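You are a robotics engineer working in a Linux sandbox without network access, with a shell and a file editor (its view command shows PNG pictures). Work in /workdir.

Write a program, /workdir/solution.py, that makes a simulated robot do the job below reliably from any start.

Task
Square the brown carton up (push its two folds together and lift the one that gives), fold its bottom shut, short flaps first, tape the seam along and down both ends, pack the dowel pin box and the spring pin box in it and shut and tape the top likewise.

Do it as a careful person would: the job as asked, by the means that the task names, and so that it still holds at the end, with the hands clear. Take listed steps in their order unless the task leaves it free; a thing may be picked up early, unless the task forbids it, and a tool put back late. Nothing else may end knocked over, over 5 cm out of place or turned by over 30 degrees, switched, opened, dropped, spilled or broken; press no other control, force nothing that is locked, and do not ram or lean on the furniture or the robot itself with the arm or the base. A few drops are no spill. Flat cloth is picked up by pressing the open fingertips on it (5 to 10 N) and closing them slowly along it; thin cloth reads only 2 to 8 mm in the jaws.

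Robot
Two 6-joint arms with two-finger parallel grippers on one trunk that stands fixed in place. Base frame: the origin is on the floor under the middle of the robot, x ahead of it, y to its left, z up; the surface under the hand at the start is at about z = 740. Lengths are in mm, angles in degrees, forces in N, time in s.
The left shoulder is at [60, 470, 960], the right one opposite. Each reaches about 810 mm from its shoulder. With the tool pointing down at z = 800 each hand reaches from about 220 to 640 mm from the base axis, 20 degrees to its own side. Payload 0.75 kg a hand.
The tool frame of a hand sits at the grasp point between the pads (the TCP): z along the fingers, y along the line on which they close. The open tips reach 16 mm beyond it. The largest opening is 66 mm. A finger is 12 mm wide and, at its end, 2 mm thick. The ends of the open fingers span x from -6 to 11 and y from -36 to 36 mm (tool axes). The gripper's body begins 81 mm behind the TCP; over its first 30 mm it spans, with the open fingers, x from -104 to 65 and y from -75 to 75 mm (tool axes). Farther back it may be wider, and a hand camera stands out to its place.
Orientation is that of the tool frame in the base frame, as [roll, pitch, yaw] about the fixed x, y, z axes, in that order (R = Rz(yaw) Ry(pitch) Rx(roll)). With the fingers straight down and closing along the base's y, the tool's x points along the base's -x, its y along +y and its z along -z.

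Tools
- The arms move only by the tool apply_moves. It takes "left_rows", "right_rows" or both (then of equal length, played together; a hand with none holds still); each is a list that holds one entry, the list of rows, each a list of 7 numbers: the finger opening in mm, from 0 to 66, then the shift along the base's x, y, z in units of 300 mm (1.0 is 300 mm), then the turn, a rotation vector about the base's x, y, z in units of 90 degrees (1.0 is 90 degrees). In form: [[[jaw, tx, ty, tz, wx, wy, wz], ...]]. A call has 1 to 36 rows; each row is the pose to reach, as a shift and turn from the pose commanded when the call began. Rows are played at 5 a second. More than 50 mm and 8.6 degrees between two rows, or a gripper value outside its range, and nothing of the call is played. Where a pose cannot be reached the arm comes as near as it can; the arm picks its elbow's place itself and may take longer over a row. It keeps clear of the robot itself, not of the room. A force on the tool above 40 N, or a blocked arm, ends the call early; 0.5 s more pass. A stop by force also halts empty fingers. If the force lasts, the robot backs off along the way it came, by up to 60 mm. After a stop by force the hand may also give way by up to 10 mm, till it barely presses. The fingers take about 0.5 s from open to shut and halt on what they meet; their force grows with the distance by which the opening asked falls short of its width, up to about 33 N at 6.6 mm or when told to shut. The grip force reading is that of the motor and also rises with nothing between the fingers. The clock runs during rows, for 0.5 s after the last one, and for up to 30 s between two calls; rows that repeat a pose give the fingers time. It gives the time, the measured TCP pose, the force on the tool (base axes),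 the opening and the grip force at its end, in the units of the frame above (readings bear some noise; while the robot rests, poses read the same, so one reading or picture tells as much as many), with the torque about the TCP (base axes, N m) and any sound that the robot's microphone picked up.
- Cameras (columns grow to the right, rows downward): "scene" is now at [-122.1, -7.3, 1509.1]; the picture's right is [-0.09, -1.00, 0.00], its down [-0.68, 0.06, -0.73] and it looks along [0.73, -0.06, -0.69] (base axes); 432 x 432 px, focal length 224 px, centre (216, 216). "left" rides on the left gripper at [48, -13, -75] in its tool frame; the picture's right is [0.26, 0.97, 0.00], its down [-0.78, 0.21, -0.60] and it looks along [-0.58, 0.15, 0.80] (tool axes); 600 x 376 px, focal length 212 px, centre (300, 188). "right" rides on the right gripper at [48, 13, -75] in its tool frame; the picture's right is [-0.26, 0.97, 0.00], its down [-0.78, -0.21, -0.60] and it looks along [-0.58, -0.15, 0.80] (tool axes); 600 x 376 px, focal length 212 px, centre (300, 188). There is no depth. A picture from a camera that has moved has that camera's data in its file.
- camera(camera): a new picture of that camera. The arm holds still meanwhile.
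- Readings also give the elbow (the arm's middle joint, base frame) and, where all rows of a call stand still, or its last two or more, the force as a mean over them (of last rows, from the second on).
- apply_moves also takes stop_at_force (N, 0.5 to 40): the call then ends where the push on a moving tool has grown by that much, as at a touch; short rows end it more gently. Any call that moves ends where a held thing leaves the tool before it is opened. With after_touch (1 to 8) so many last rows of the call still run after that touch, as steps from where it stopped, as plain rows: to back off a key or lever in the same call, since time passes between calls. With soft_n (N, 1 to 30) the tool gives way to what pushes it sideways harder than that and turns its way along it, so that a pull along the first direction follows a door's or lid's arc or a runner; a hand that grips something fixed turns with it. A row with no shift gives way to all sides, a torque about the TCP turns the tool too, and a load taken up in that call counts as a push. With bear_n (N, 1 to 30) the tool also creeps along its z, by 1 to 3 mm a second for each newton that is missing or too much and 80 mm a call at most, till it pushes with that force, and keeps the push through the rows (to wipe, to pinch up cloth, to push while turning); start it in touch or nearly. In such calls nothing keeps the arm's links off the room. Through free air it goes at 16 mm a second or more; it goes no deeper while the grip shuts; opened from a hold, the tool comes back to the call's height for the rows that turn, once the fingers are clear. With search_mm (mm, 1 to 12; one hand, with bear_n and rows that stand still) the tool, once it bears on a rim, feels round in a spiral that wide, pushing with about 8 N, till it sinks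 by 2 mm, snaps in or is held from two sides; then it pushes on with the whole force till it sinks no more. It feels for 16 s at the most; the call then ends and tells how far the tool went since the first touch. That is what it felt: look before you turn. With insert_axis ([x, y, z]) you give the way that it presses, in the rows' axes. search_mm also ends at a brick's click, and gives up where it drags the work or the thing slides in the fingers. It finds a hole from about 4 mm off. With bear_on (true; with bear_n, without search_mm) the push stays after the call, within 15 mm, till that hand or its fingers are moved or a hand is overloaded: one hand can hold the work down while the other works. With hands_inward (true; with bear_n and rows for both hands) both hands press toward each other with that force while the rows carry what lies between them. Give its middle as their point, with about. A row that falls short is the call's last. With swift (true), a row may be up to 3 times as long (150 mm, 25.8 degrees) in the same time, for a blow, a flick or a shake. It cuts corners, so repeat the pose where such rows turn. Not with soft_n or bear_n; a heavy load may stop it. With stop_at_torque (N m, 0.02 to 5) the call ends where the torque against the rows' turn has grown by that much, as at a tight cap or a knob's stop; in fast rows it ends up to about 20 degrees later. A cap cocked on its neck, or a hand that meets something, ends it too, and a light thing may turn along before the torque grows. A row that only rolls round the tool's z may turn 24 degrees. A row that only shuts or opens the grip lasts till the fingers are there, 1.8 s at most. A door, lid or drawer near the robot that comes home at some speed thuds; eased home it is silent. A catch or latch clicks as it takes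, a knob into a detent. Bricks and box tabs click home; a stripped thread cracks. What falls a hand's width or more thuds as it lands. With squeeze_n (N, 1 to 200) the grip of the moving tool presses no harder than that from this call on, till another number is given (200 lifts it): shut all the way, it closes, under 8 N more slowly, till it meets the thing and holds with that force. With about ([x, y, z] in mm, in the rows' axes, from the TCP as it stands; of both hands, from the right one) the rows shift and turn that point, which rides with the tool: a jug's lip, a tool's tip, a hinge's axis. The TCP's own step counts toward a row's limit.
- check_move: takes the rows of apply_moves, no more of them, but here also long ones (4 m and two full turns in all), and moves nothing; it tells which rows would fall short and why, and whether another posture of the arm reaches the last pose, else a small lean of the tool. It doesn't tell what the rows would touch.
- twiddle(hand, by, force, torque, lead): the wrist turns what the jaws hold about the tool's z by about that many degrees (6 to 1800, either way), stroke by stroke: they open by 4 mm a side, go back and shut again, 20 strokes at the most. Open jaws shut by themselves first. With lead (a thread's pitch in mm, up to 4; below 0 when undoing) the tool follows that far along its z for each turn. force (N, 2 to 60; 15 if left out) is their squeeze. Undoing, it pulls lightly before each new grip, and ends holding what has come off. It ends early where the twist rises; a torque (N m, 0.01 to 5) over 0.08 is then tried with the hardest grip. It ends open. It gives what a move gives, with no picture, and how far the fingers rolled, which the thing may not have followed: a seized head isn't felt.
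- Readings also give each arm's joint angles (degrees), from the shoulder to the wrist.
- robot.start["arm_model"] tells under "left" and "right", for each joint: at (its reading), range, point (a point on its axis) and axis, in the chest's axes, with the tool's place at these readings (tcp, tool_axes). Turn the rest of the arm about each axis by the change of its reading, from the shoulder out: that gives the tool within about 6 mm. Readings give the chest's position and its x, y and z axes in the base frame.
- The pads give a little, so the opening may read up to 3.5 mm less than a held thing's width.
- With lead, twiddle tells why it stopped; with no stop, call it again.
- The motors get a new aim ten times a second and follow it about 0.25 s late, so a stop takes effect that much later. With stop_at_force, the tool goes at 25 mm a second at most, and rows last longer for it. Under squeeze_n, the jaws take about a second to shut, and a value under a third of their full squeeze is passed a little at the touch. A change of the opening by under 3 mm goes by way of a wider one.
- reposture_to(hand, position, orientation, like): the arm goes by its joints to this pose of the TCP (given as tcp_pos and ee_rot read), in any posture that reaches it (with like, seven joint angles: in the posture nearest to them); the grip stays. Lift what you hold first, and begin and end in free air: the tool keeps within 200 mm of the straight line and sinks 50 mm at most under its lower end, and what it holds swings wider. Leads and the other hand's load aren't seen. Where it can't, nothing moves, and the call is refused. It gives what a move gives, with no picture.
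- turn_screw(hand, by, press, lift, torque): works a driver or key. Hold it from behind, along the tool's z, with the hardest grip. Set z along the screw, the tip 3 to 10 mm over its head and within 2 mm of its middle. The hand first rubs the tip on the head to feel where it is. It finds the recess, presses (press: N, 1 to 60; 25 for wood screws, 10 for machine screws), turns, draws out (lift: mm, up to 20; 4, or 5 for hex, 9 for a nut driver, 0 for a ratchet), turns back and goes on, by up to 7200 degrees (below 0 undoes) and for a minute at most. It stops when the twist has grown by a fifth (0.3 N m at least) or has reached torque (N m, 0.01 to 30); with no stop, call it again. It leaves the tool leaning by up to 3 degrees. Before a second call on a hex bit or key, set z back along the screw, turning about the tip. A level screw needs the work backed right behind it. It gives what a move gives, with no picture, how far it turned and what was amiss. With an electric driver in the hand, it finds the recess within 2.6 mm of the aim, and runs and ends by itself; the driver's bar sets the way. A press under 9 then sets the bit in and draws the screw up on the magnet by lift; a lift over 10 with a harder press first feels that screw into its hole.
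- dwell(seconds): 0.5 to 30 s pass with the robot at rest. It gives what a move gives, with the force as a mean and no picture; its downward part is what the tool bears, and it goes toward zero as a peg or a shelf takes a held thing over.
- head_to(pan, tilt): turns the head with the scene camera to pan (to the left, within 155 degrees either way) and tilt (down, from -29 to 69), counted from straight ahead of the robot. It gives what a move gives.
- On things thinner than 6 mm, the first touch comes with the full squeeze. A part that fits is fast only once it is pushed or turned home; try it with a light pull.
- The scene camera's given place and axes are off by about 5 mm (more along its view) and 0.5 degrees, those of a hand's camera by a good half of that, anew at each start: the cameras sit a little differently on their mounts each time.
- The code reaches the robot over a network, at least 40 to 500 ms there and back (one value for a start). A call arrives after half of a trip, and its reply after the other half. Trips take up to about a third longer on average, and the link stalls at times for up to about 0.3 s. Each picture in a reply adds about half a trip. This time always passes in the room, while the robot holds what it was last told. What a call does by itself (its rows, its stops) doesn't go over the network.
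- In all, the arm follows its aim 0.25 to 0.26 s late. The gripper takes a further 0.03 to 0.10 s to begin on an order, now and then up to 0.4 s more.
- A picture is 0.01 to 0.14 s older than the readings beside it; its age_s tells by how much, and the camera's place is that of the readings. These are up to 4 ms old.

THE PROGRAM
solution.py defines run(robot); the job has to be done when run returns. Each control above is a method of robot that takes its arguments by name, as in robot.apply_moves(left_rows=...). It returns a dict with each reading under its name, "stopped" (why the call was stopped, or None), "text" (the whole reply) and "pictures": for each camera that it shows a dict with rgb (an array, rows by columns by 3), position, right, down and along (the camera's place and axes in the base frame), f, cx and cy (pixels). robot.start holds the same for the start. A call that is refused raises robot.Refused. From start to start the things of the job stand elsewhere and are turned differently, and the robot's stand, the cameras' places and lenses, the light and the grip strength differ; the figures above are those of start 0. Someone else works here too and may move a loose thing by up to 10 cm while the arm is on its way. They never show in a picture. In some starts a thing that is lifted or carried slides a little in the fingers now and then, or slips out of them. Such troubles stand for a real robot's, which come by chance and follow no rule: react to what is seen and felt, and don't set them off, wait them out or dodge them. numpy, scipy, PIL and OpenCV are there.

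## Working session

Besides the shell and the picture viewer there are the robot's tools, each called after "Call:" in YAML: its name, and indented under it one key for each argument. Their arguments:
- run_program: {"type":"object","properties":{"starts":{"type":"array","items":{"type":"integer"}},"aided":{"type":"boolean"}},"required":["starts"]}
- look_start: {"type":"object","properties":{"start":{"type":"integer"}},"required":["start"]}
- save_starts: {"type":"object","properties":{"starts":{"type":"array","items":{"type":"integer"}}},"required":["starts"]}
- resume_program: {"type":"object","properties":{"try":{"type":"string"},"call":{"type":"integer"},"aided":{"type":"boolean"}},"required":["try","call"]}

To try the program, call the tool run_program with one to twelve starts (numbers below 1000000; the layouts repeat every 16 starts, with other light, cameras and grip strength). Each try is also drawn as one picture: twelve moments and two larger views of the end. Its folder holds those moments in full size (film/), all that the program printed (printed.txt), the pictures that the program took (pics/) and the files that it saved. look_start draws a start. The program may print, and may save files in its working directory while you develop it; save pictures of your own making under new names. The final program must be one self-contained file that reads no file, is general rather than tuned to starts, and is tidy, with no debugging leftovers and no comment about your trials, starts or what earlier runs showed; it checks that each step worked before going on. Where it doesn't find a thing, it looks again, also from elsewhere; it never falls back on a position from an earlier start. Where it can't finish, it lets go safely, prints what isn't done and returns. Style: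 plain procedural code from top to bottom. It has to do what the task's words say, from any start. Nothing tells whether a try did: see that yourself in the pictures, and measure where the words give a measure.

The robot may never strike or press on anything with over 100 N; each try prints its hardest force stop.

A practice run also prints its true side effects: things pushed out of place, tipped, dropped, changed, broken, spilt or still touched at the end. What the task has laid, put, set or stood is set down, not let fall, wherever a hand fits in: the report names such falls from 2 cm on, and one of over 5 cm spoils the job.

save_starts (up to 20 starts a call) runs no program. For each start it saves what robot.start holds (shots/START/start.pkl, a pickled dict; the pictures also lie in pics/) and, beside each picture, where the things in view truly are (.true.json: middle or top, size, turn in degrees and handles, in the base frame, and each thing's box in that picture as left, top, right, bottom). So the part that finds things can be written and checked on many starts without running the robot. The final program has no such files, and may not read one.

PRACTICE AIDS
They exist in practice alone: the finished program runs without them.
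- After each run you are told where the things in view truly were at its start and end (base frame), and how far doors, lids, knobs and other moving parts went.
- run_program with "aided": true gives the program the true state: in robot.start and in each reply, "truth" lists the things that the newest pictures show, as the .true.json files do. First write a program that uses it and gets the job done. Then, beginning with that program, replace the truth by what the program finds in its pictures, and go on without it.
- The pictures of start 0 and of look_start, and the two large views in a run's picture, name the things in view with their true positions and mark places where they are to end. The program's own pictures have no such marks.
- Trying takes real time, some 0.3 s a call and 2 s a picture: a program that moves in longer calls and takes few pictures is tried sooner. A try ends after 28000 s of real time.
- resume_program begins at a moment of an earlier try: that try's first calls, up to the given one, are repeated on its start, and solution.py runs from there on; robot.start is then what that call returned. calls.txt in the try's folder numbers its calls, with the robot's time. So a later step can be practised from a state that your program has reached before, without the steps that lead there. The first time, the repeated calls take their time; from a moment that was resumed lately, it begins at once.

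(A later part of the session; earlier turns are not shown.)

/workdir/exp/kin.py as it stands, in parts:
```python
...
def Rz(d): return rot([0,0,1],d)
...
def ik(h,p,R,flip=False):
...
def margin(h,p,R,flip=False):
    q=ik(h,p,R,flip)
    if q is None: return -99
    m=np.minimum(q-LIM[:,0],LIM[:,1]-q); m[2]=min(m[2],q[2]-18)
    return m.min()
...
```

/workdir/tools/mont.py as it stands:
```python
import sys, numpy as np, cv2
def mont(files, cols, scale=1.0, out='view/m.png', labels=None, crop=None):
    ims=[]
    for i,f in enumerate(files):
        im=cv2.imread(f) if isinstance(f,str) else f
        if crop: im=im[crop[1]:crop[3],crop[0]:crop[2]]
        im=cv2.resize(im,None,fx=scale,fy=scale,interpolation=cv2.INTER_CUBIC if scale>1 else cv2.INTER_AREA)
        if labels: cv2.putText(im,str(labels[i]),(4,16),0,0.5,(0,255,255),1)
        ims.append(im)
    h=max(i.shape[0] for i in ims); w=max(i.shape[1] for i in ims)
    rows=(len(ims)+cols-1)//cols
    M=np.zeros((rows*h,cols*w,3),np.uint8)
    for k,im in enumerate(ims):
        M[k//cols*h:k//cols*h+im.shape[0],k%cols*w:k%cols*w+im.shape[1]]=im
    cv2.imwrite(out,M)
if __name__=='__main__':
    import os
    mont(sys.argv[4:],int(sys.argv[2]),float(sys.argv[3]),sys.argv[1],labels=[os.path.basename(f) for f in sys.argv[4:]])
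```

View /workdir/view/a.png

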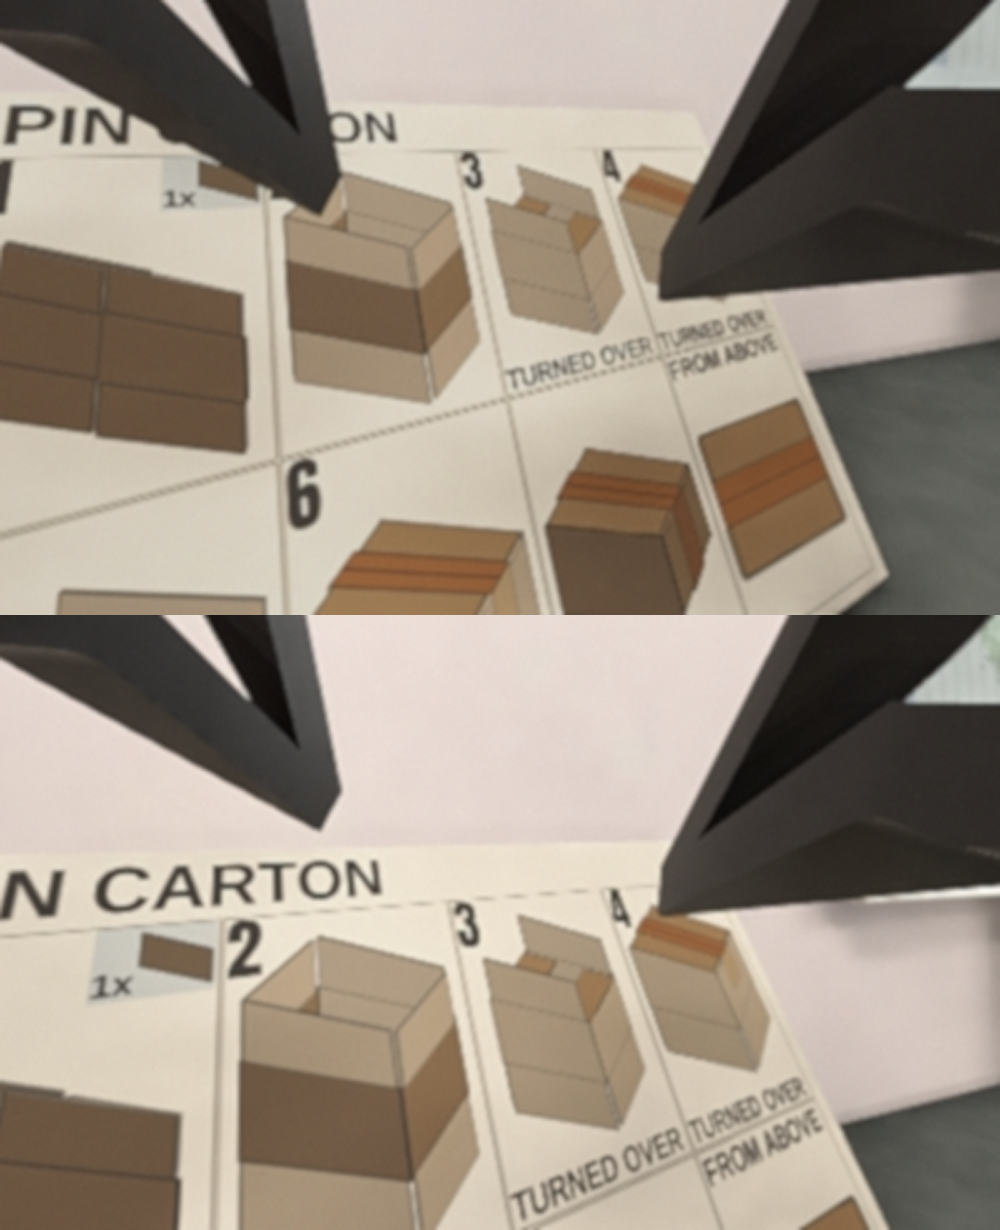

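View /workdir/view/b.png

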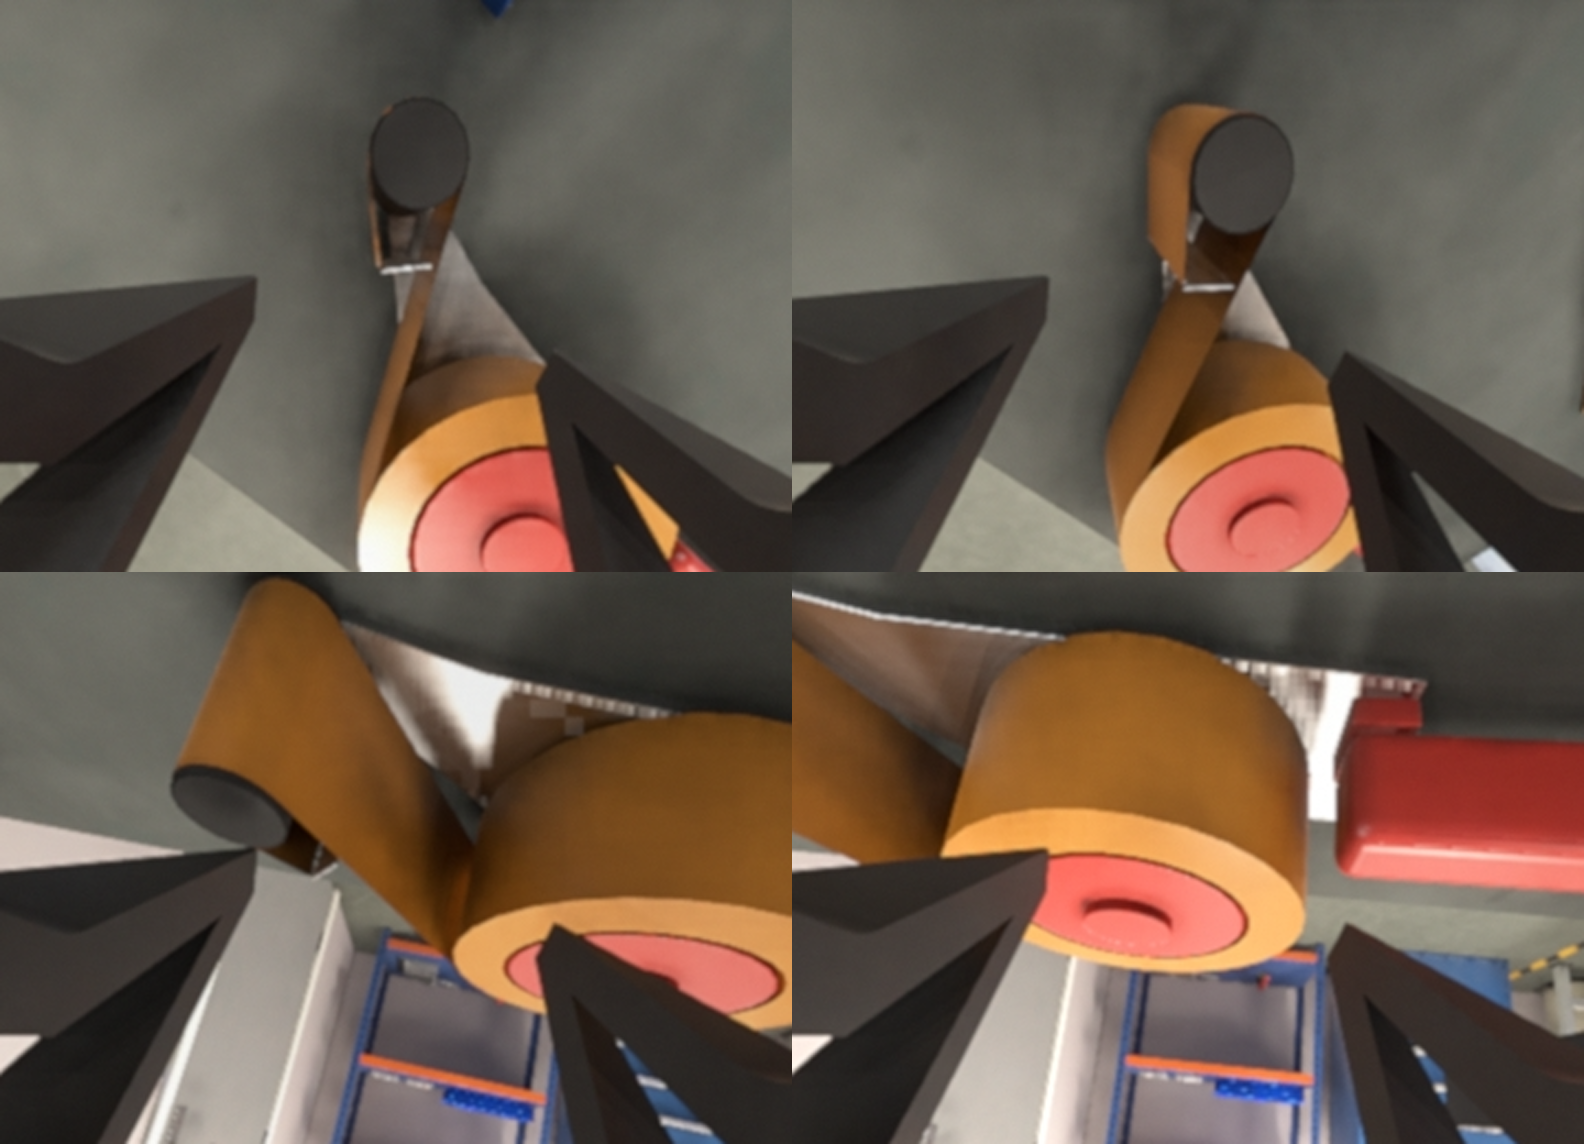

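```bash
cd /workdir
cat > exp/lib0.py <<'E'
import numpy as np, cv2, pickle
from scipy.spatial.transform import Rotation as Rot
np.set_printoptions(precision=1, suppress=True, linewidth=200)
A=lambda *v: np.array(v,float)
X,Y,Z=np.eye(3)
def unit(v):
    v=np.asarray(v,float); return v/np.linalg.norm(v)
def frame(z,y):
    z=unit(z); y=np.asarray(y,float); y=unit(y-z*(y@z)); return np.column_stack([np.cross(y,z),y,z])
def Rm(e): return Rot.from_euler('xyz',e,degrees=True).as_matrix()
def rot(ax,d): return Rot.from_rotvec(unit(ax)*np.radians(d)).as_matrix()
def ang(R): return np.degrees(Rot.from_matrix(R).magnitude())
DOWN=frame([0,0,-1],[0,1,0])
class S: pass
def init(robot):
    S.robot=robot; S.last=robot.start; S.truth={}; S.n=0; S.rec=[]
    if 'left_tcp_pos' not in S.last: S.last=robot.dwell(seconds=0.5)
    S.cmd={h:meas(h) for h in('left','right')}
    S.jaw={h:min(66,max(0,S.last[h+'_opening'])) for h in('left','right')}
    upd(robot.start)
def upd(r):
    S.truth={t['name'].replace('brown carton ',''):t for t in r.get('truth',[])}
    return r
def meas(h): return np.array(S.last[h+'_tcp_pos'],float),Rm(S.last[h+'_ee_rot'])
def F(h): return np.array(S.last[h+'_force'],float)
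def play(paths,**kw):
    N=max(len(P) for P in paths.values())
    paths={h:P+[P[-1]]*(N-len(P)) for h,P in paths.items()}
    for a in range(0,N,36):
        args={}
        for h,P in paths.items():
            p0,R0=S.cmd[h]
            args[h+'_rows']=[[[float(j),*((p-p0)/300).tolist(),*(Rot.from_matrix(R@R0.T).as_rotvec()/(np.pi/2)).tolist()] for p,R,j in P[a:a+36]]]
            S.cmd[h]=P[a:a+36][-1][:2]; S.jaw[h]=P[a:a+36][-1][2]
        S.last=upd(S.robot.apply_moves(**args,**kw)); S.n+=1
        odd=[f'{k}: {v}' for k,v in S.last.items() if not k.startswith(('left_','right_','left joints','right joints','chest','head','time','truth','pictures','text','stopped'))]
        if odd: print('   note',odd)
        if S.last['stopped'] or any('reach' in o for o in odd):
            print('   STOP',S.last['stopped'])
            for h in paths: S.cmd[h]=meas(h)
            return False
    return True
def move(left=None,right=None,step=30,astep=7,hold=0,**kw):
    goals={h:(g if isinstance(g,list) else [g]) for h,g in (('left',left),('right',right)) if g is not None}
    K=max(len(g) for g in goals.values())
    cur={h:(*S.cmd[h],S.jaw[h]) for h in goals}; paths={h:[] for h in goals}
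    for k in range(K):
        nxt={}
        for h,g in goals.items():
            w=list(g[min(k,len(g)-1)])+[None,None]
            nxt[h]=tuple(cur[h][i] if w[i] is None else (np.array(w[i],float) if i<2 else w[i]) for i in range(3))
        n=max(1,*[int(np.ceil(max(np.linalg.norm(nxt[h][0]-cur[h][0])/step,ang(nxt[h][1]@cur[h][1].T)/astep)-1e-6)) for h in goals])
        for h in goals:
            (p0,R0,_),(p,R,j)=cur[h],nxt[h]; rv=Rot.from_matrix(R@R0.T).as_rotvec()
            paths[h]+=[(p0+(p-p0)*i/n,Rot.from_rotvec(rv*i/n).as_matrix()@R0,j) for i in range(1,n+1)]
        cur=nxt
    for h in goals: paths[h]+=[paths[h][-1]]*hold
    return play(paths,**kw)
def pic(c,tag=None):
    r=upd(S.robot.camera(camera=c)); S.n+=1
    P=r['pictures'][c]
    if tag: cv2.imwrite(f'{len(S.rec):02d}_{tag}_{c}.png',P['rgb'][:,:,::-1])
    S.rec.append(dict(tag=tag,cam=c,pic=P,truth=S.truth,last={k:v for k,v in S.last.items() if k not in('pictures','truth','text')}))
    return P
def dump(): pickle.dump(S.rec,open('rec.pkl','wb'))
def st(tag='',hands=('left','right')):
    s=f"[{S.n} t={S.last['time_s']}] {tag}:"
    for h in hands:
        p,R=meas(h)
        s+=f" {h[0].upper()} {p} d{p-S.cmd[h][0]} a{ang(R@S.cmd[h][1].T):.1f} F{F(h)} o{S.last[h+'_opening']}"
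    print(s)
def tr(*names):
    out=[]
    for n,t in S.truth.items():
        if 'now' in t: out.append(''.join(w[0] for w in n.split())+f"={t['now']:.0f}")
    for n,t in S.truth.items():
        if n in names: out.append(f"{n}:"+str({k:v for k,v in t.items() if k in('centre','top','yaw','tilt','pivot','axis','handles','foot_top_z')}))
    print('      ',' '.join(sorted(o for o in out if ':' not in o)),' '.join(o for o in out if ':' in o))
def lookpose(h,cam,target,down):
    s=1 if h=='left' else -1
    C=np.array([[0.26*s,0.97,0],[-0.78,0.21*s,-0.60],[-0.58,0.15*s,0.80]]).T
    U,_,V=np.linalg.svd(C); C=U@V
    W=frame(np.array(target,float)-cam,down)
    R=W@C.T
    return np.array(cam)-R@np.array([48,-13*s,-75]),R
E
cat > exp/e2.py <<'E'
def run(robot):
    init(robot)
    robot.head_to(pan=0,tilt=55); S.n+=1
    t=S.truth['inside']; th=t['yaw']+90
    u=Rz(th)@X; v=Rz(th)@Y
    fw=A(*t['top'][:2],740)+45*u
    lf=fw+100*v; cr=fw-100*v; rf=fw-240*v
    RL=frame(-Z*np.cos(0.35)-v*np.sin(0.35),u)
    RR=frame(-Z+v,-v)
    if margin('right',rf,RR)<margin('right',rf,frame(-Z+v,v)): RR=frame(-Z+v,v)
    tipL=lambda p: p-16*RL[:,2]
    tipR=lambda p: p-16*RR[:,2]
    print(ik('left',tipL(lf+20*v),RL),ik('right',tipR(rf-20*v),RR))
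    move((tipL(lf+25*v+60*Z),RL,60),(tipR(rf-25*v+60*Z),RR,0)); st('above')
    move((tipL(lf+25*v+15*Z),),(tipR(rf-25*v+15*Z),),step=15); st('low')
    for dz in (8,4,0,-4,-8):
        move((tipL(lf+25*v+dz*Z),),(tipR(rf-25*v+dz*Z),),step=5); st(f'dz{dz}')
    pic('left','a');pic('right','a');pic('scene','a')
    move((tipL(lf+5*v+0*Z),),(tipR(rf-5*v-2*Z),),step=5); st('in'); tr('brown carton')
    for d in (5,15,25,35):
        move(None,(tipR(rf+d*v-2*Z),),step=4); st(f'push{d}'); pic('scene','p'); tr('brown carton')
    pic('right','b')
    for a in (20,35,50,65,80,90,100,110,120):
        r=105
        move(None,(tipR(cr-r*np.cos(np.radians(a))*v+r*np.sin(np.radians(a))*Z),),step=8); st(f'arc{a}'); pic('scene','p'); tr('brown carton')
    move(None,(S.cmd['right'][0]-110*v,),step=15); st('back'); pic('scene','e'); tr('brown carton')
    S.last=upd(robot.dwell(seconds=10)); tr('brown carton')
    dump()
E
cat exp/lib0.py exp/kin.py exp/e2.py > solution.py
```

```text
(no output)
```

Call:
run_program:
  starts: [4]
  aided: true

```text
start 4: the program ran to its end; ended at 45 s after 42 calls; force stops 2, the hardest at 40 N; side effects: pin carton is still touched; pin carton left is still touched; picture: runs/005_start4/film.png
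truly, at the start (base frame, mm): dowel pin box middle [615.0, 125.0, 757.0], turned 81.0 degrees; brown carton inside top [332.0, 110.0, 813.0], turned -90.0 degrees; spring pin box middle [554.0, -173.0, 757.0], turned 53.0 degrees; red tape gun middle [415.0, 289.0, 769.0], turned 2.0 degrees; brown carton left wall middle [376.0, 140.0, 748.0], turned to 2.0 degrees (shut 90.0, open 0.0); brown carton back wall middle [376.0, -30.0, 751.0], turned to 178.0 degrees (shut 90.0, open 0.0); brown carton back bottom flap middle [290.0, -30.0, 751.0], turned to 0.0 degrees (shut 90.0, open 0.0); brown carton left bottom flap middle [294.0, 140.0, 748.0], turned to 0.0 degrees (shut 90.0, open 0.0); brown carton left top flap middle [459.0, 140.0, 748.0], turned to 0.0 degrees (shut 90.0, open 0.0); brown carton front bottom flap middle [290.0, 110.0, 742.0], turned to 0.0 degrees (shut 90.0, open 0.0); brown carton back top flap middle [463.0, -30.0, 751.0], turned to 0.0 degrees (shut 90.0, open 0.0); brown carton front top flap middle [463.0, 110.0, 742.0], turned to 0.0 degrees (shut 90.0, open 0.0)
truly, at the end (base frame, mm): brown carton middle [401.0, 144.0, 742.0], turned -88.0 degrees; dowel pin box middle [615.0, 125.0, 757.0], turned 81.0 degrees; brown carton inside top [356.0, 143.0, 813.0], turned -88.0 degrees; spring pin box middle [554.0, -173.0, 757.0], turned 53.0 degrees; brown carton left wall middle [400.0, 174.0, 748.0], turned to 2.0 degrees (shut 90.0, open 0.0); red tape gun middle [431.0, 327.0, 769.0], turned 4.0 degrees; brown carton left bottom flap middle [317.0, 172.0, 748.0], turned to 0.1 degrees (shut 90.0, open 0.0); brown carton left top flap middle [482.0, 177.0, 748.0], turned to 0.1 degrees (shut 90.0, open 0.0); brown carton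 front bottom flap middle [314.0, 142.0, 742.0], turned to 0.1 degrees (shut 90.0, open 0.0); brown carton front top flap middle [487.0, 147.0, 742.0], turned to 0.0 degrees (shut 90.0, open 0.0); brown carton right wall middle [406.0, -26.0, 744.0], turned to 2.0 degrees (shut 90.0, open 0.0); brown carton right top flap middle [488.0, -23.0, 744.0], turned to 0.2 degrees (shut 90.0, open 0.0); brown carton back wall middle [405.0, 4.0, 751.0], turned to 178.0 degrees (shut 90.0, open 0.0); brown carton back bottom flap middle [319.0, 2.0, 750.0], turned to 0.1 degrees (shut 90.0, open 0.0); brown carton back top flap middle [491.0, 7.0, 750.0], turned to 0.2 degrees (shut 90.0, open 0.0); bronze bush middle [502.0, -486.0, 757.0], turned 90.0 degrees
truly, parts that move: brown carton left wall turns from 90 (shut) to 0 (open) degrees: 2 at the start, 2 to 2 on the way, 2 at the end; brown carton back wall turns from 90 (shut) to 0 (open) degrees: 178 at the start, 178 to 178 on the way, 178 at the end; brown carton back bottom flap turns from 90 (shut) to 0 (open) degrees: 0 at the start, 0 to 0.1 on the way, 0.1 at the end; brown carton left bottom flap turns from 90 (shut) to 0 (open) degrees: 0 at the start, 0 to 0.1 on the way, 0.1 at the end; brown carton left top flap turns from 90 (shut) to 0 (open) degrees: 0 at the start, 0 to 0.1 on the way, 0.1 at the end; brown carton front bottom flap turns from 90 (shut) to 0 (open) degrees: 0 at the start, 0 to 0.1 on the way, 0.1 at the end; brown carton back top flap turns from 90 (shut) to 0 (open) degrees: 0 at the start, 0 to 0.2 on the way, 0.2 at the end; brown carton front top flap turns from 90 (shut) to 0 (open) degrees: 0 at the start, 0 to 0.1 on the way, 0 at the end
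 0.] a0.0 F[  3.7 -34.6  -0.6] o0.0
       bbf=0 btf=0 bw=178 fbf=0 ftf=0 lbf=0 ltf=0 lw=2 rtf=0 rw=2 brown carton:{'centre': [399.0, 143.0, 761.0], 'yaw': -88.0, 'tilt': 10, 'foot_top_z': [741.0, 781.0]}
   note ['right hand out of reach, approached as far as the arm can: row 2 (row 2: joint 6 at its end (1 is at the shoulder); short by 9.0 mm and 1.0 degrees)', 'stops so far: 2, the hardest at 40 N']
   STOP stopped in row 3 (right hand): the force on the tool passed its limit at 40 N (the readings are from after the stop); the commanded pose is now the measured one
[34 t=29.8] arc100: L [395.4 252.8 762.2] d[18.4 32.3  7.2] a5.5 F[0.1 1.  3.3] o59.7 R [408.5 -92.5 816. ] d[0. 0. 0.] a0.0 F[ 1.9  0.  -0.2] o0.0
       bbf=0 btf=0 bw=178 fbf=0 ftf=0 lbf=0 ltf=0 lw=2 rtf=0 rw=2 brown carton:{'centre': [401.0, 145.0, 762.0], 'yaw': -87.0, 'tilt': 11, 'foot_top_z': [740.0, 784.0]}
   note ['right hand out of reach, approached as far as the arm can: row 2 (row 2: joint 6 at its end (1 is at the shoulder); short by 7.0 mm and 0.0 degrees)', 'stops so far: 2, the hardest at 40 N']
   STOP None
[36 t=30.9] arc110: L [395.6 253.4 762. ] d[18.6 32.9  7. ] a5.5 F[1.  1.4 2.7] o59.9 R [408.  -91.7 815.4] d[0. 0. 0.] a0.0 F[ -8.1 -13.1   1. ] o0.0
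       bbf=0 btf=0 bw=178 fbf=0 ftf=0 lbf=0 ltf=0 lw=2 rtf=0 rw=2 brown carton:{'centre': [401.0, 146.0, 762.0], 'yaw': -88.0, 'tilt': 11, 'foot_top_z': [740.0, 783.0]}
   note ['right hand out of reach, approached as far as the arm can: row 2 (row 2: joint 6 at its end (1 is at the shoulder); short by 7.0 mm and 0.0 degrees)', 'stops so far: 2, the hardest at 40 N']
   STOP None
[38 t=31.9] arc120: L [396.9 256.2 762.1] d[19.9 35.7  7.1] a5.8 F[2.4 4.8 5.2] o59.9 R [409.7 -88.5 818.3] d[0. 0. 0.] a0.0 F[ -7.8 -17.1   5.3] o0.0
       bbf=0 btf=0 bw=178 fbf=0 ftf=0 lbf=0 ltf=0 lw=2 rtf=0 rw=2 brown carton:{'centre': [403.0, 148.0, 763.0], 'yaw': -88.0, 'tilt': 12, 'foot_top_z': [740.0, 785.0]}
   note ['stops so far: 2, the hardest at 40 N']
[40 t=34.2] back: L [396.7 255.7 762.3] d[19.7 35.2  7.3] a5.7 F[2.6 2.1 0.7] o59.9 R [ 402.3 -185.9  810.7] d[-7.4 12.6 -7.6] a1.2 F[10.   5.5 -6.1] o0.0
       bbf=0 btf=0 bw=178 fbf=0 ftf=0 lbf=0 ltf=0 lw=2 rtf=0 rw=2 brown carton:{'centre': [401.0, 145.0, 742.0], 'yaw': -89.0, 'tilt': 0, 'foot_top_z': [740.0, 743.0]}
       bbf=0 btf=0 bw=178 fbf=0 ftf=0 lbf=0 ltf=0 lw=2 rtf=0 rw=2 brown carton:{'centre': [401.0, 144.0, 742.0], 'yaw': -88.0, 'tilt': 0, 'foot_top_z': [740.0, 743.0]}
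```

```bash
cd /workdir; cut -c1-260 runs/005_start4/printed.txt | sed 's/bbf.*ltf=0//' | head -42; ls runs/005_start4; ls *.png *.pkl 2>/dev/null
```

```text
[ 27.6  28.4 118.8  39.1  28.8 -96.3] [ 27.8  37.1 117.3  89.2  38.7 127.7]
[2 t=6.9] above: L [375.8 240.  822.2] d[-1.2 -0.5  7.2] a1.1 F[ 1.9 -0.6  3.8] o59.9 R [ 377.6 -166.1  821.1] d[0.6 0.2 9.8] a1.7 F[2.1 2.4 3.9] o0.0
[3 t=8.1] low: L [378.  238.5 779.8] d[ 1.  -2.   9.8] a1.3 F[ 0.4 -3.   7.1] o59.8 R [ 373.8 -168.8  775.7] d[-3.2 -2.5  9.4] a1.8 F[-3.1 -1.9  5. ] o0.0
[4 t=9.0] dz8: L [378.  238.2 773.3] d[ 1.  -2.3 10.3] a1.5 F[-2.5  0.   9.7] o59.8 R [ 372.3 -169.5  766.3] d[-4.7 -3.2  7. ] a2.0 F[-7.1 -5.   6. ] o0.0
[5 t=9.8] dz4: L [377.6 237.9 769.2] d[ 0.6 -2.6 10.2] a1.6 F[-1.1 -2.1  8.6] o59.7 R [ 372.2 -169.7  761.8] d[-4.8 -3.4  6.5] a2.0 F[-7.8 -5.8  6.4] o0.0
[6 t=10.6] dz0: L [378.4 237.6 767.9] d[ 1.4 -2.9 12.9] a1.4 F[-3.7  0.1 13.4] o59.4 R [ 372.3 -169.7  757.5] d[-4.7 -3.4  6.2] a2.0 F[-7.7 -5.   5.9] o0.0
[7 t=11.3] dz-4: L [379.9 236.5 767.2] d[ 2.9 -4.  16.2] a1.8 F[-5.9  0.9 19.2] o58.8 R [ 372.3 -169.6  753.5] d[-4.7 -3.3  6.2] a2.0 F[-8.1 -4.9  6.4] o0.0
[8 t=12.1] dz-8: L [380.9 235.9 766.2] d[ 3.9 -4.6 19.2] a2.1 F[-9.9  1.4 23.3] o59.0 R [ 372.5 -169.4  751.7] d[-4.5 -3.1  8.4] a2.0 F[-11.   -7.9  12.4] o0.0
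[12 t=14.0] in: L [379.  228.9 762.9] d[2.  8.4 7.9] a0.7 F[-9.5 15.6 14.8] o60.2 R [ 372.9 -150.1  755.3] d[-4.1 -3.8  6. ] a2.0 F[-7.6 -5.1  4.9] o0.0
        lw=2 rtf=-0 rw=2 brown carton:{'centre': [377.0, 110.0, 742.0], 'yaw': -90.0, 'tilt': 0, 'foot_top_z': [740.0, 743.0]}
[13 t=15.2] push5: L [379.1 228.8 762.8] d[2.1 8.3 7.8] a0.7 F[-7.8 15.4 14.3] o60.2 R [ 373.  -140.1  754.5] d[-4.  -3.8  5.2] a2.0 F[-7.5 -6.1  6.5] o0.0
        lw=2 rtf=-0 rw=2 brown carton:{'centre': [377.0, 110.0, 742.0], 'yaw': -90.0, 'tilt': 0, 'foot_top_z': [740.0, 743.0]}
[15 t=16.4] push15: L [379.2 228.8 762.8] d[2.2 8.3 7.8] a0.7 F[-7.1 14.9 14.4] o60.3 R [ 373.  -130.6  755. ] d[-4.  -4.3  5.7] a1.9 F[-7.4 -7.   4.6] o0.0
        lw=2 rtf=-0 rw=2 brown carton:{'centre': [376.0, 114.0, 742.0], 'yaw': -90.0, 'tilt': 0, 'foot_top_z': [740.0, 744.0]}
[17 t=17.7] push25: L [379.2 228.9 762.7] d[2.2 8.4 7.7] a0.7 F[-7.7 16.1 14.9] o60.2 R [ 375.4 -125.9  754. ] d[-1.6 -9.6  4.7] a2.2 F[-10.4 -14.3   8.2] o0.0
        lw=2 rtf=-0 rw=2 brown carton:{'centre': [380.0, 118.0, 743.0], 'yaw': -90.0, 'tilt': 1, 'foot_top_z': [740.0, 745.0]}
[19 t=18.9] push35: L [380.  228.7 762.5] d[3.  8.2 7.5] a1.1 F[-5.6 15.2 12.9] o60.1 R [ 380.1 -123.6  751.4] d[  3.1 -17.3   2.1] a2.8 F[-11.3 -24.5  10.9] o0.0
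        lw=2 rtf=0 rw=2 brown carton:{'centre': [381.0, 118.0, 743.0], 'yaw': -90.0, 'tilt': 0, 'foot_top_z': [740.0, 745.0]}
[22 t=20.7] arc20: L [380.3 228.9 762.4] d[3.3 8.4 7.4] a1.2 F[-6.7 14.2 15.3] o60.1 R [ 377.  -123.4  763.1] d[  0.  -23.4 -24.1] a5.3 F[  2.4 -16.1 -10.1] o0.0
        lw=2 rtf=0 rw=2 brown carton:{'centre': [381.0, 118.0, 747.0], 'yaw': -90.0, 'tilt': 2, 'foot_top_z': [741.0, 752.0]}
[24 t=22.2] arc35: L [382.4 231.2 762.4] d[ 5.4 10.7  7.4] a2.1 F[-4.9 16.5 16. ] o60.1 R [ 381.  -119.8  783.4] d[  4.  -32.5 -28.1] a6.2 F[ -3.6 -28.7  -6.9] o0.0
        lw=2 rtf=0 rw=2 brown carton:{'centre': [383.0, 122.0, 753.0], 'yaw': -90.0, 'tilt': 5, 'foot_top_z': [741.0, 764.0]}
   note ['stops so far: 1, the hardest at 40 N']
   STOP stopped in row 4 (right hand): the force on the tool passed its limit at 40 N (the readings are from after the stop); the commanded pose is now the measured one
[26 t=23.9] arc50: L [385.5 235.4 762.6] d[ 8.5 14.9  7.6] a3.3 F[-1.1  2.4  2.2] o59.9 R [ 398.6 -113.1  804.6] d[0. 0. 0.] a0.0 F[5.4 1.8 1.6] o0.0
        lw=2 rtf=0 rw=2 brown carton:{'centre': [391.0, 126.0, 759.0], 'yaw': -88.0, 'tilt': 9, 'foot_top_z': [740.0, 777.0]}
   note ['right hand out of reach, approached as far as the arm can: row 9 (row 9: joint 6 at its end (1 is at the shoulder); short by 10.0 mm and 1.0 degrees)', 'stops so far: 1, the hardest at 40 N']
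   STOP None
[28 t=26.4] arc65: L [392.7 248.4 762.2] d[15.7 27.9  7.2] a4.4 F[ 3.3 17.5 10.7] o59.7 R [398.1 -98.8 808. ] d[0. 0. 0.] a0.0 F[  1.5 -29.7  -1.8] o0.0
        lw=2 rtf=0 rw=2 brown carton:{'centre': [396.0, 140.0, 760.0], 'yaw': -89.0, 'tilt': 10, 'foot_top_z': [741.0, 779.0]}
   note ['right hand out of reach, approached as far as the arm can: row 2 (row 2: joint 6 at its end (1 is at the shoulder); short by 10.0 mm and 1.0 degrees)', 'stops so far: 1, the hardest at 40 N']
   STOP None
[30 t=27.5] arc80: L [393.4 250.  762.3] d[16.4 29.5  7.3] a4.6 F[ 3.8 19.  10.4] o59.7 R [399.9 -97.1 810.2] d[0. 0. 0.] a0.0 F[  0.1 -33.3  -1.7] o0.0
        lw=2 rtf=0 rw=2 brown carton:{'centre': [397.0, 142.0, 761.0], 'yaw': -89.0, 'tilt': 10, 'foot_top_z': [741.0, 780.0]}
   note ['right hand out of reach, approached as far as the arm can: row 2 (row 2: joint 6 at its end (1 is at the shoulder); short by 9.0 mm and 1.0 degrees)', 'stops so far: 1, the hardest at 40 N']
   STOP None
[32 t=28.5] arc90: L [393.9 250.7 762.1] d[16.9 30.2  7.1] a5.0 F[ 3.6 18.9 10.2] o60.2 R [403.7 -95.5 812.3] d[0. 0. 0.] a0.0 F[  3.7 -34.6  -0.6] o0.0
        lw=2 rtf=0 rw=2 brown carton:{'centre': [399.0, 143.0, 761.0], 'yaw': -88.0, 'tilt': 10, 'foot_top_z': [741.0, 781.0]}
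   note ['right hand out of reach, approached as far as the arm can: row 2 (row 2: joint 6 at its end (1 is at the shoulder); short by 9.0 mm and 1.0 degrees)', 'stops so far: 2, the hardest at 40 N']
   STOP stopped in row 3 (right hand): the force on the tool passed its limit at 40 N (the readings are from after the stop); the commanded pose is now the measured one
[34 t=29.8] arc100: L [395.4 252.8 762.2] d[18.4 32.3  7.2] a5.5 F[0.1 1.  3.3] o59.7 R [408.5 -92.5 816. ] d[0. 0. 0.] a0.0 F[ 1.9  0.  -0.2] o0.0
        lw=2 rtf=0 rw=2 brown carton:{'centre': [401.0, 145.0, 762.0], 'yaw': -87.0, 'tilt': 11, 'foot_top_z': [740.0, 784.0]}
00_a_left.png
01_a_right.png
02_a_scene.png
03_p_scene.png
04_p_scene.png
05_p_scene.png
06_p_scene.png
07_b_right.png
08_p_scene.png
09_p_scene.png
10_p_scene.png
11_p_scene.png
12_p_scene.png
13_p_scene.png
14_p_scene.png
15_p_scene.png
16_p_scene.png
17_e_scene.png
calls.txt
film
film.png
pics
printed.txt
rec.pkl
solution.py
```

```bash
cd /workdir/runs/005_start4; python3 - <<'E'
import sys,glob; sys.path.insert(0,'../../tools')
from mont import mont
import cv2
ims=[cv2.imread(f) for f in ['00_a_left.png','07_b_right.png']]+[cv2.resize(cv2.imread(f)[130:280,90:330],(600,376),interpolation=cv2.INTER_CUBIC) for f in ['06_p_scene.png','10_p_scene.png']]
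mont(ims,2,1,'../../view/a.png')
E
```

```text
(no output)
```

View /workdir/view/a.png

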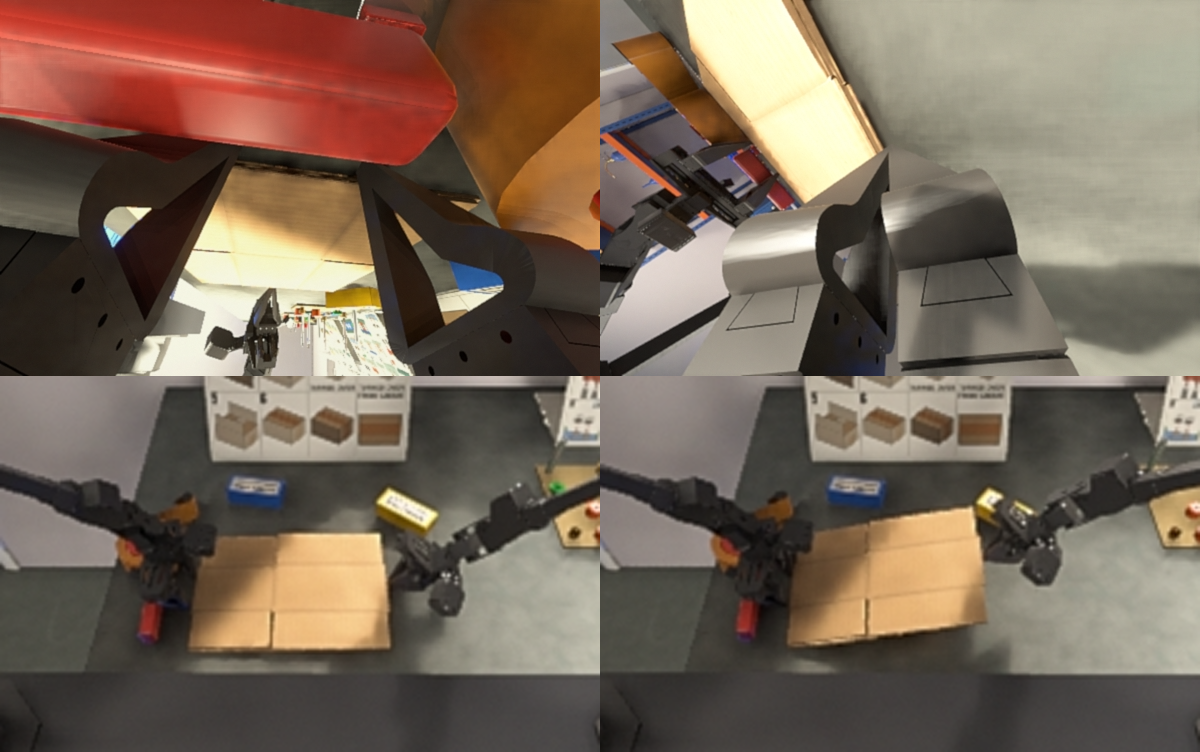

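```bash
cd /workdir; cat >> exp/kin.py <<'E'
def best(h,p,z,y):
    return max((frame(z,y),frame(z,-np.asarray(y))),key=lambda R:margin(h,p,R))
def fix(n=2,**goal):
    for _ in range(n):
        g={h:(S.cmd[h][0]+np.array(w[0])-meas(h)[0],) for h,w in goal.items()}
        move(**g,step=10)
def touch(h,d,dist,f=6,step=4):
    ok=move(**{h:(S.cmd[h][0]+unit(d)*dist,)},step=step,stop_at_force=f)
    return not ok
E
cat > exp/e2.py <<'E'
def run(robot):
    init(robot)
    upd(robot.head_to(pan=0,tilt=55)); S.n+=1
    t=S.truth['inside']; th=t['yaw']+90
    u=Rz(th)@X; v=Rz(th)@Y
    fw=A(*t['top'][:2],740)+45*u
    lf=fw+100*v; cr=fw-100*v; rf=fw-240*v
    RL=best('left',lf,-Z,u)
    RR=best('right',rf,-Z+1.3*v,v)
    tipL=lambda p: p-16*RL[:,2]
    tipR=lambda p: p-16*RR[:,2]
    print(ik('left',tipL(lf+20*v),RL),ik('right',tipR(rf-20*v),RR),RL[:,0],RR[:,0])
    move((tipL(lf+25*v+60*Z),RL,60),(tipR(rf-25*v+60*Z),RR,0)); st('above')
    move((tipL(lf+25*v+15*Z),),(tipR(rf-25*v+15*Z),),step=15); st('low')
    touch('left',-Z,40); st('tl'); touch('right',-Z,40); st('tr')
    pl=meas('left')[0]; pr=meas('right')[0]
    move((pl-22*v-3*Z,),(pr+25*v-3*Z,),step=5); st('in'); tr('brown carton')
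    for d in (6,12,18,24,30):
        move((pl-(22+d)*v-3*Z,),(pr+(25+d)*v-3*Z,),step=4); st(f'push{d}');  tr('brown carton')
    pic('left','a');pic('right','a');pic('scene','a')
    for z in (10,20,30,45,60):
        move(None,(pr+(55+z*z/280)*v+z*Z,),step=5); st(f'up{z}');  tr('brown carton')
    pic('left','b');pic('right','b');pic('scene','b')
    dump()
E
cat exp/lib0.py exp/kin.py exp/e2.py > solution.py
```

```text
(no output)
```

Call:
run_program:
  starts: [0]
  aided: true

```text
start 0: the program ran to its end; ended at 25 s after 22 calls; force stops 0; side effects: pin carton left is still touched; picture: runs/006_start0/film.png
truly, at the start (base frame, mm): dowel pin box middle [597.0, 88.0, 757.0], turned 96.0 degrees; brown carton inside top [357.0, -32.0, 813.0], turned -101.0 degrees; spring pin box middle [580.0, -133.0, 757.0], turned 153.0 degrees; brown carton back wall middle [374.0, -177.0, 751.0], turned to 178.0 degrees (shut 90.0, open 0.0); brown carton back top flap middle [459.0, -194.0, 751.0], turned to 0.0 degrees (shut 90.0, open 0.0); brown carton back bottom flap middle [289.0, -161.0, 751.0], turned to 0.0 degrees (shut 90.0, open 0.0); red tape gun middle [415.0, 239.0, 769.0], turned 2.0 degrees; brown carton left bottom flap middle [326.0, 5.0, 748.0], turned to 0.0 degrees (shut 90.0, open 0.0); brown carton left wall middle [407.0, -10.0, 748.0], turned to 2.0 degrees (shut 90.0, open 0.0); brown carton front bottom flap middle [316.0, -24.0, 742.0], turned to 0.0 degrees (shut 90.0, open 0.0); brown carton front top flap middle [486.0, -56.0, 742.0], turned to 0.0 degrees (shut 90.0, open 0.0); brown carton left top flap middle [487.0, -26.0, 748.0], turned to 0.0 degrees (shut 90.0, open 0.0)
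truly, at the end (base frame, mm): brown carton middle [396.0, -73.0, 742.0], turned -101.0 degrees; dowel pin box middle [597.0, 88.0, 757.0], turned 96.0 degrees; brown carton inside top [352.0, -64.0, 813.0], turned -101.0 degrees; spring pin box middle [580.0, -133.0, 757.0], turned 153.0 degrees; brown carton left wall middle [402.0, -43.0, 748.0], turned to 2.0 degrees (shut 90.0, open 0.0); brown carton back wall middle [369.0, -210.0, 751.0], turned to 178.0 degrees (shut 90.0, open 0.0); brown carton back bottom flap middle [284.0, -193.0, 751.0], turned to 0.0 degrees (shut 90.0, open 0.0); brown carton left bottom flap middle [321.0, -27.0, 748.0], turned to 0.0 degrees (shut 90.0, open 0.0); brown carton left top flap middle [483.0, -59.0, 748.0], turned to 0.0 degrees (shut 90.0, open 0.0); brown carton back top flap middle [454.0, -227.0, 751.0], turned to 0.0 degrees (shut 90.0, open 0.0); brown carton front bottom flap middle [312.0, -56.0, 742.0], turned to 0.0 degrees (shut 90.0, open 0.0); brown carton front top flap middle [481.0, -90.0, 742.0], turned to 0.0 degrees (shut 90.0, open 0.0); red tape gun middle [415.0, 239.0, 769.0], turned 2.0 degrees; thumb nut middle [622.0, -536.0, 756.0], turned 90.0 degrees; carton leaflet middle [843.0, 77.0, 873.0], turned -79.0 degrees; kitting board middle [592.0, -592.0, 756.0], turned -90.0 degrees
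truly, parts that move: brown carton back wall turns from 90 (shut) to 0 (open) degrees: 178 at the start, 178 to 178 on the way, 178 at the end; brown carton back top flap turns from 90 (shut) to 0 (open) degrees: 0 at the start, 0 to 0 on the way, 0 at the end; brown carton back bottom flap turns from 90 (shut) to 0 (open) degrees: 0 at the start, 0 to 0 on the way, 0 at the end; brown carton left bottom flap turns from 90 (shut) to 0 (open) degrees: 0 at the start, 0 to 0 on the way, 0 at the end; brown carton left wall turns from 90 (shut) to 0 (open) degrees: 2 at the start, 2 to 2 on the way, 2 at the end; brown carton front bottom flap turns from 90 (shut) to 0 (open) degrees: 0 at the start, 0 to 0 on the way, 0 at the end; brown carton front top flap turns from 90 (shut) to 0 (open) degrees: 0 at the start, 0 to 0 on the way, 0 at the end; brown carton left top flap turns from 90 (shut) to 0 (open) degrees: 0 at the start, 0 to 0 on the way, 0 at the end
f=0 ltf=0 lw=2 
[8 t=13.6] push12: L [417.6  53.5 759.9] d[1.2 2.1 5.8] a0.2 F[-12.   14.3   3. ] o59.7 R [ 347.  -279.8  768.2] d[-1.1 -0.8  4.9] a0.5 F[-5.9 -2.3  4.5] o0.0
       bbf=0 btf=0 bw=178 fbf=0 ftf=0 lbf=0 ltf=0 lw=2 
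[9 t=14.6] push18: L [416.2  47.2 759.2] d[0.9 1.7 5.1] a0.3 F[-12.3  15.4   1.7] o59.7 R [ 349.1 -273.7  768.8] d[-0.1 -0.6  5.5] a0.8 F[-5.9 -1.7  5.8] o0.0
       bbf=0 btf=0 bw=178 fbf=0 ftf=0 lbf=0 ltf=0 lw=2 
[10 t=15.7] push24: L [416.4  41.4 759.4] d[2.3 1.8 5.3] a0.2 F[-12.9  15.6   2.5] o59.7 R [ 350.8 -267.   767.6] d[0.5 0.2 4.3] a0.7 F[-6.5 -2.9  6.3] o0.0
       bbf=0 btf=0 bw=178 fbf=0 ftf=0 lbf=0 ltf=0 lw=2 
[11 t=16.9] push30: L [416.   34.3 759. ] d[3.  0.5 4.9] a0.3 F[-10.   13.9   2.9] o59.7 R [ 351.8 -262.8  767.8] d[ 0.3 -1.5  4.5] a0.6 F[-6.9 -2.8  5.7] o0.0
       bbf=0 btf=0 bw=178 fbf=0 ftf=0 lbf=0 ltf=0 lw=2 
[15 t=18.9] up10: L [415.9  34.1 759. ] d[2.9 0.3 4.9] a0.3 F[-6.   8.1  2.2] o59.7 R [ 351.7 -261.6  772.2] d[ 0.1 -0.6 -4.1] a0.5 F[ 2.9 -0.5 -8.4] o0.0
       bbf=0 btf=0 bw=178 fbf=0 ftf=0 lbf=0 ltf=0 lw=2 rbf=-0 rw=2 brown carton:{'centre': [396.0, -72.0, 742.0], 'yaw': -101.0, 'tilt': 0, 'foot_top_z': [740.0, 744.0]}
[16 t=20.2] up20: L [415.7  33.9 758.9] d[2.7 0.1 4.8] a0.3 F[-5.4  7.6  2.1] o59.7 R [ 353.4 -259.8  783. ] d[ 1.6  0.1 -3.3] a0.6 F[ 6.  -0.8 -9.4] o0.0
       bbf=0 btf=0 bw=178 fbf=0 ftf=0 lbf=0 ltf=0 lw=2 rbf=-0 rw=2 brown carton:{'centre': [396.0, -72.0, 742.0], 'yaw': -101.0, 'tilt': 0, 'foot_top_z': [740.0, 743.0]}
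[17 t=21.4] up30: L [415.7  33.9 758.8] d[2.7 0.1 4.7] a0.3 F[-4.7  6.5  2.5] o59.7 R [ 353.2 -256.8  791.8] d[ 1.1  1.4 -4.5] a0.4 F[ 7.5  0.3 -9.4] o0.0
       bbf=0 btf=0 bw=178 fbf=0 ftf=0 lbf=0 ltf=0 lw=2 rbf=-0 rw=2 brown carton:{'centre': [396.0, -73.0, 742.0], 'yaw': -101.0, 'tilt': 0, 'foot_top_z': [740.0, 743.0]}
[18 t=22.9] up45: L [415.6  33.8 758.7] d[2.6 0.  4.6] a0.3 F[-4.5  6.8  2.1] o59.7 R [ 353.6 -253.5  807.9] d[ 0.7  0.7 -3.4] a0.7 F[ 4.2 -0.6 -8.5] o0.0
       bbf=0 btf=0 bw=178 fbf=0 ftf=0 lbf=0 ltf=0 lw=2 rbf=-0 rw=2 brown carton:{'centre': [396.0, -73.0, 742.0], 'yaw': -101.0, 'tilt': 0, 'foot_top_z': [740.0, 743.0]}
[19 t=24.4] up60: L [415.6  33.8 758.6] d[2.6 0.  4.5] a0.3 F[-3.7  6.1  2.4] o59.7 R [ 353.3 -248.3  821.3] d[-0.6  0.4 -5. ] a0.8 F[ 4.   0.1 -8.9] o0.0
       bbf=0 btf=0 bw=178 fbf=0 ftf=0 lbf=0 ltf=0 lw=2 rbf=-0 rw=2 brown carton:{'centre': [396.0, -73.0, 742.0], 'yaw': -101.0, 'tilt': 0, 'foot_top_z': [740.0, 743.0]}
```

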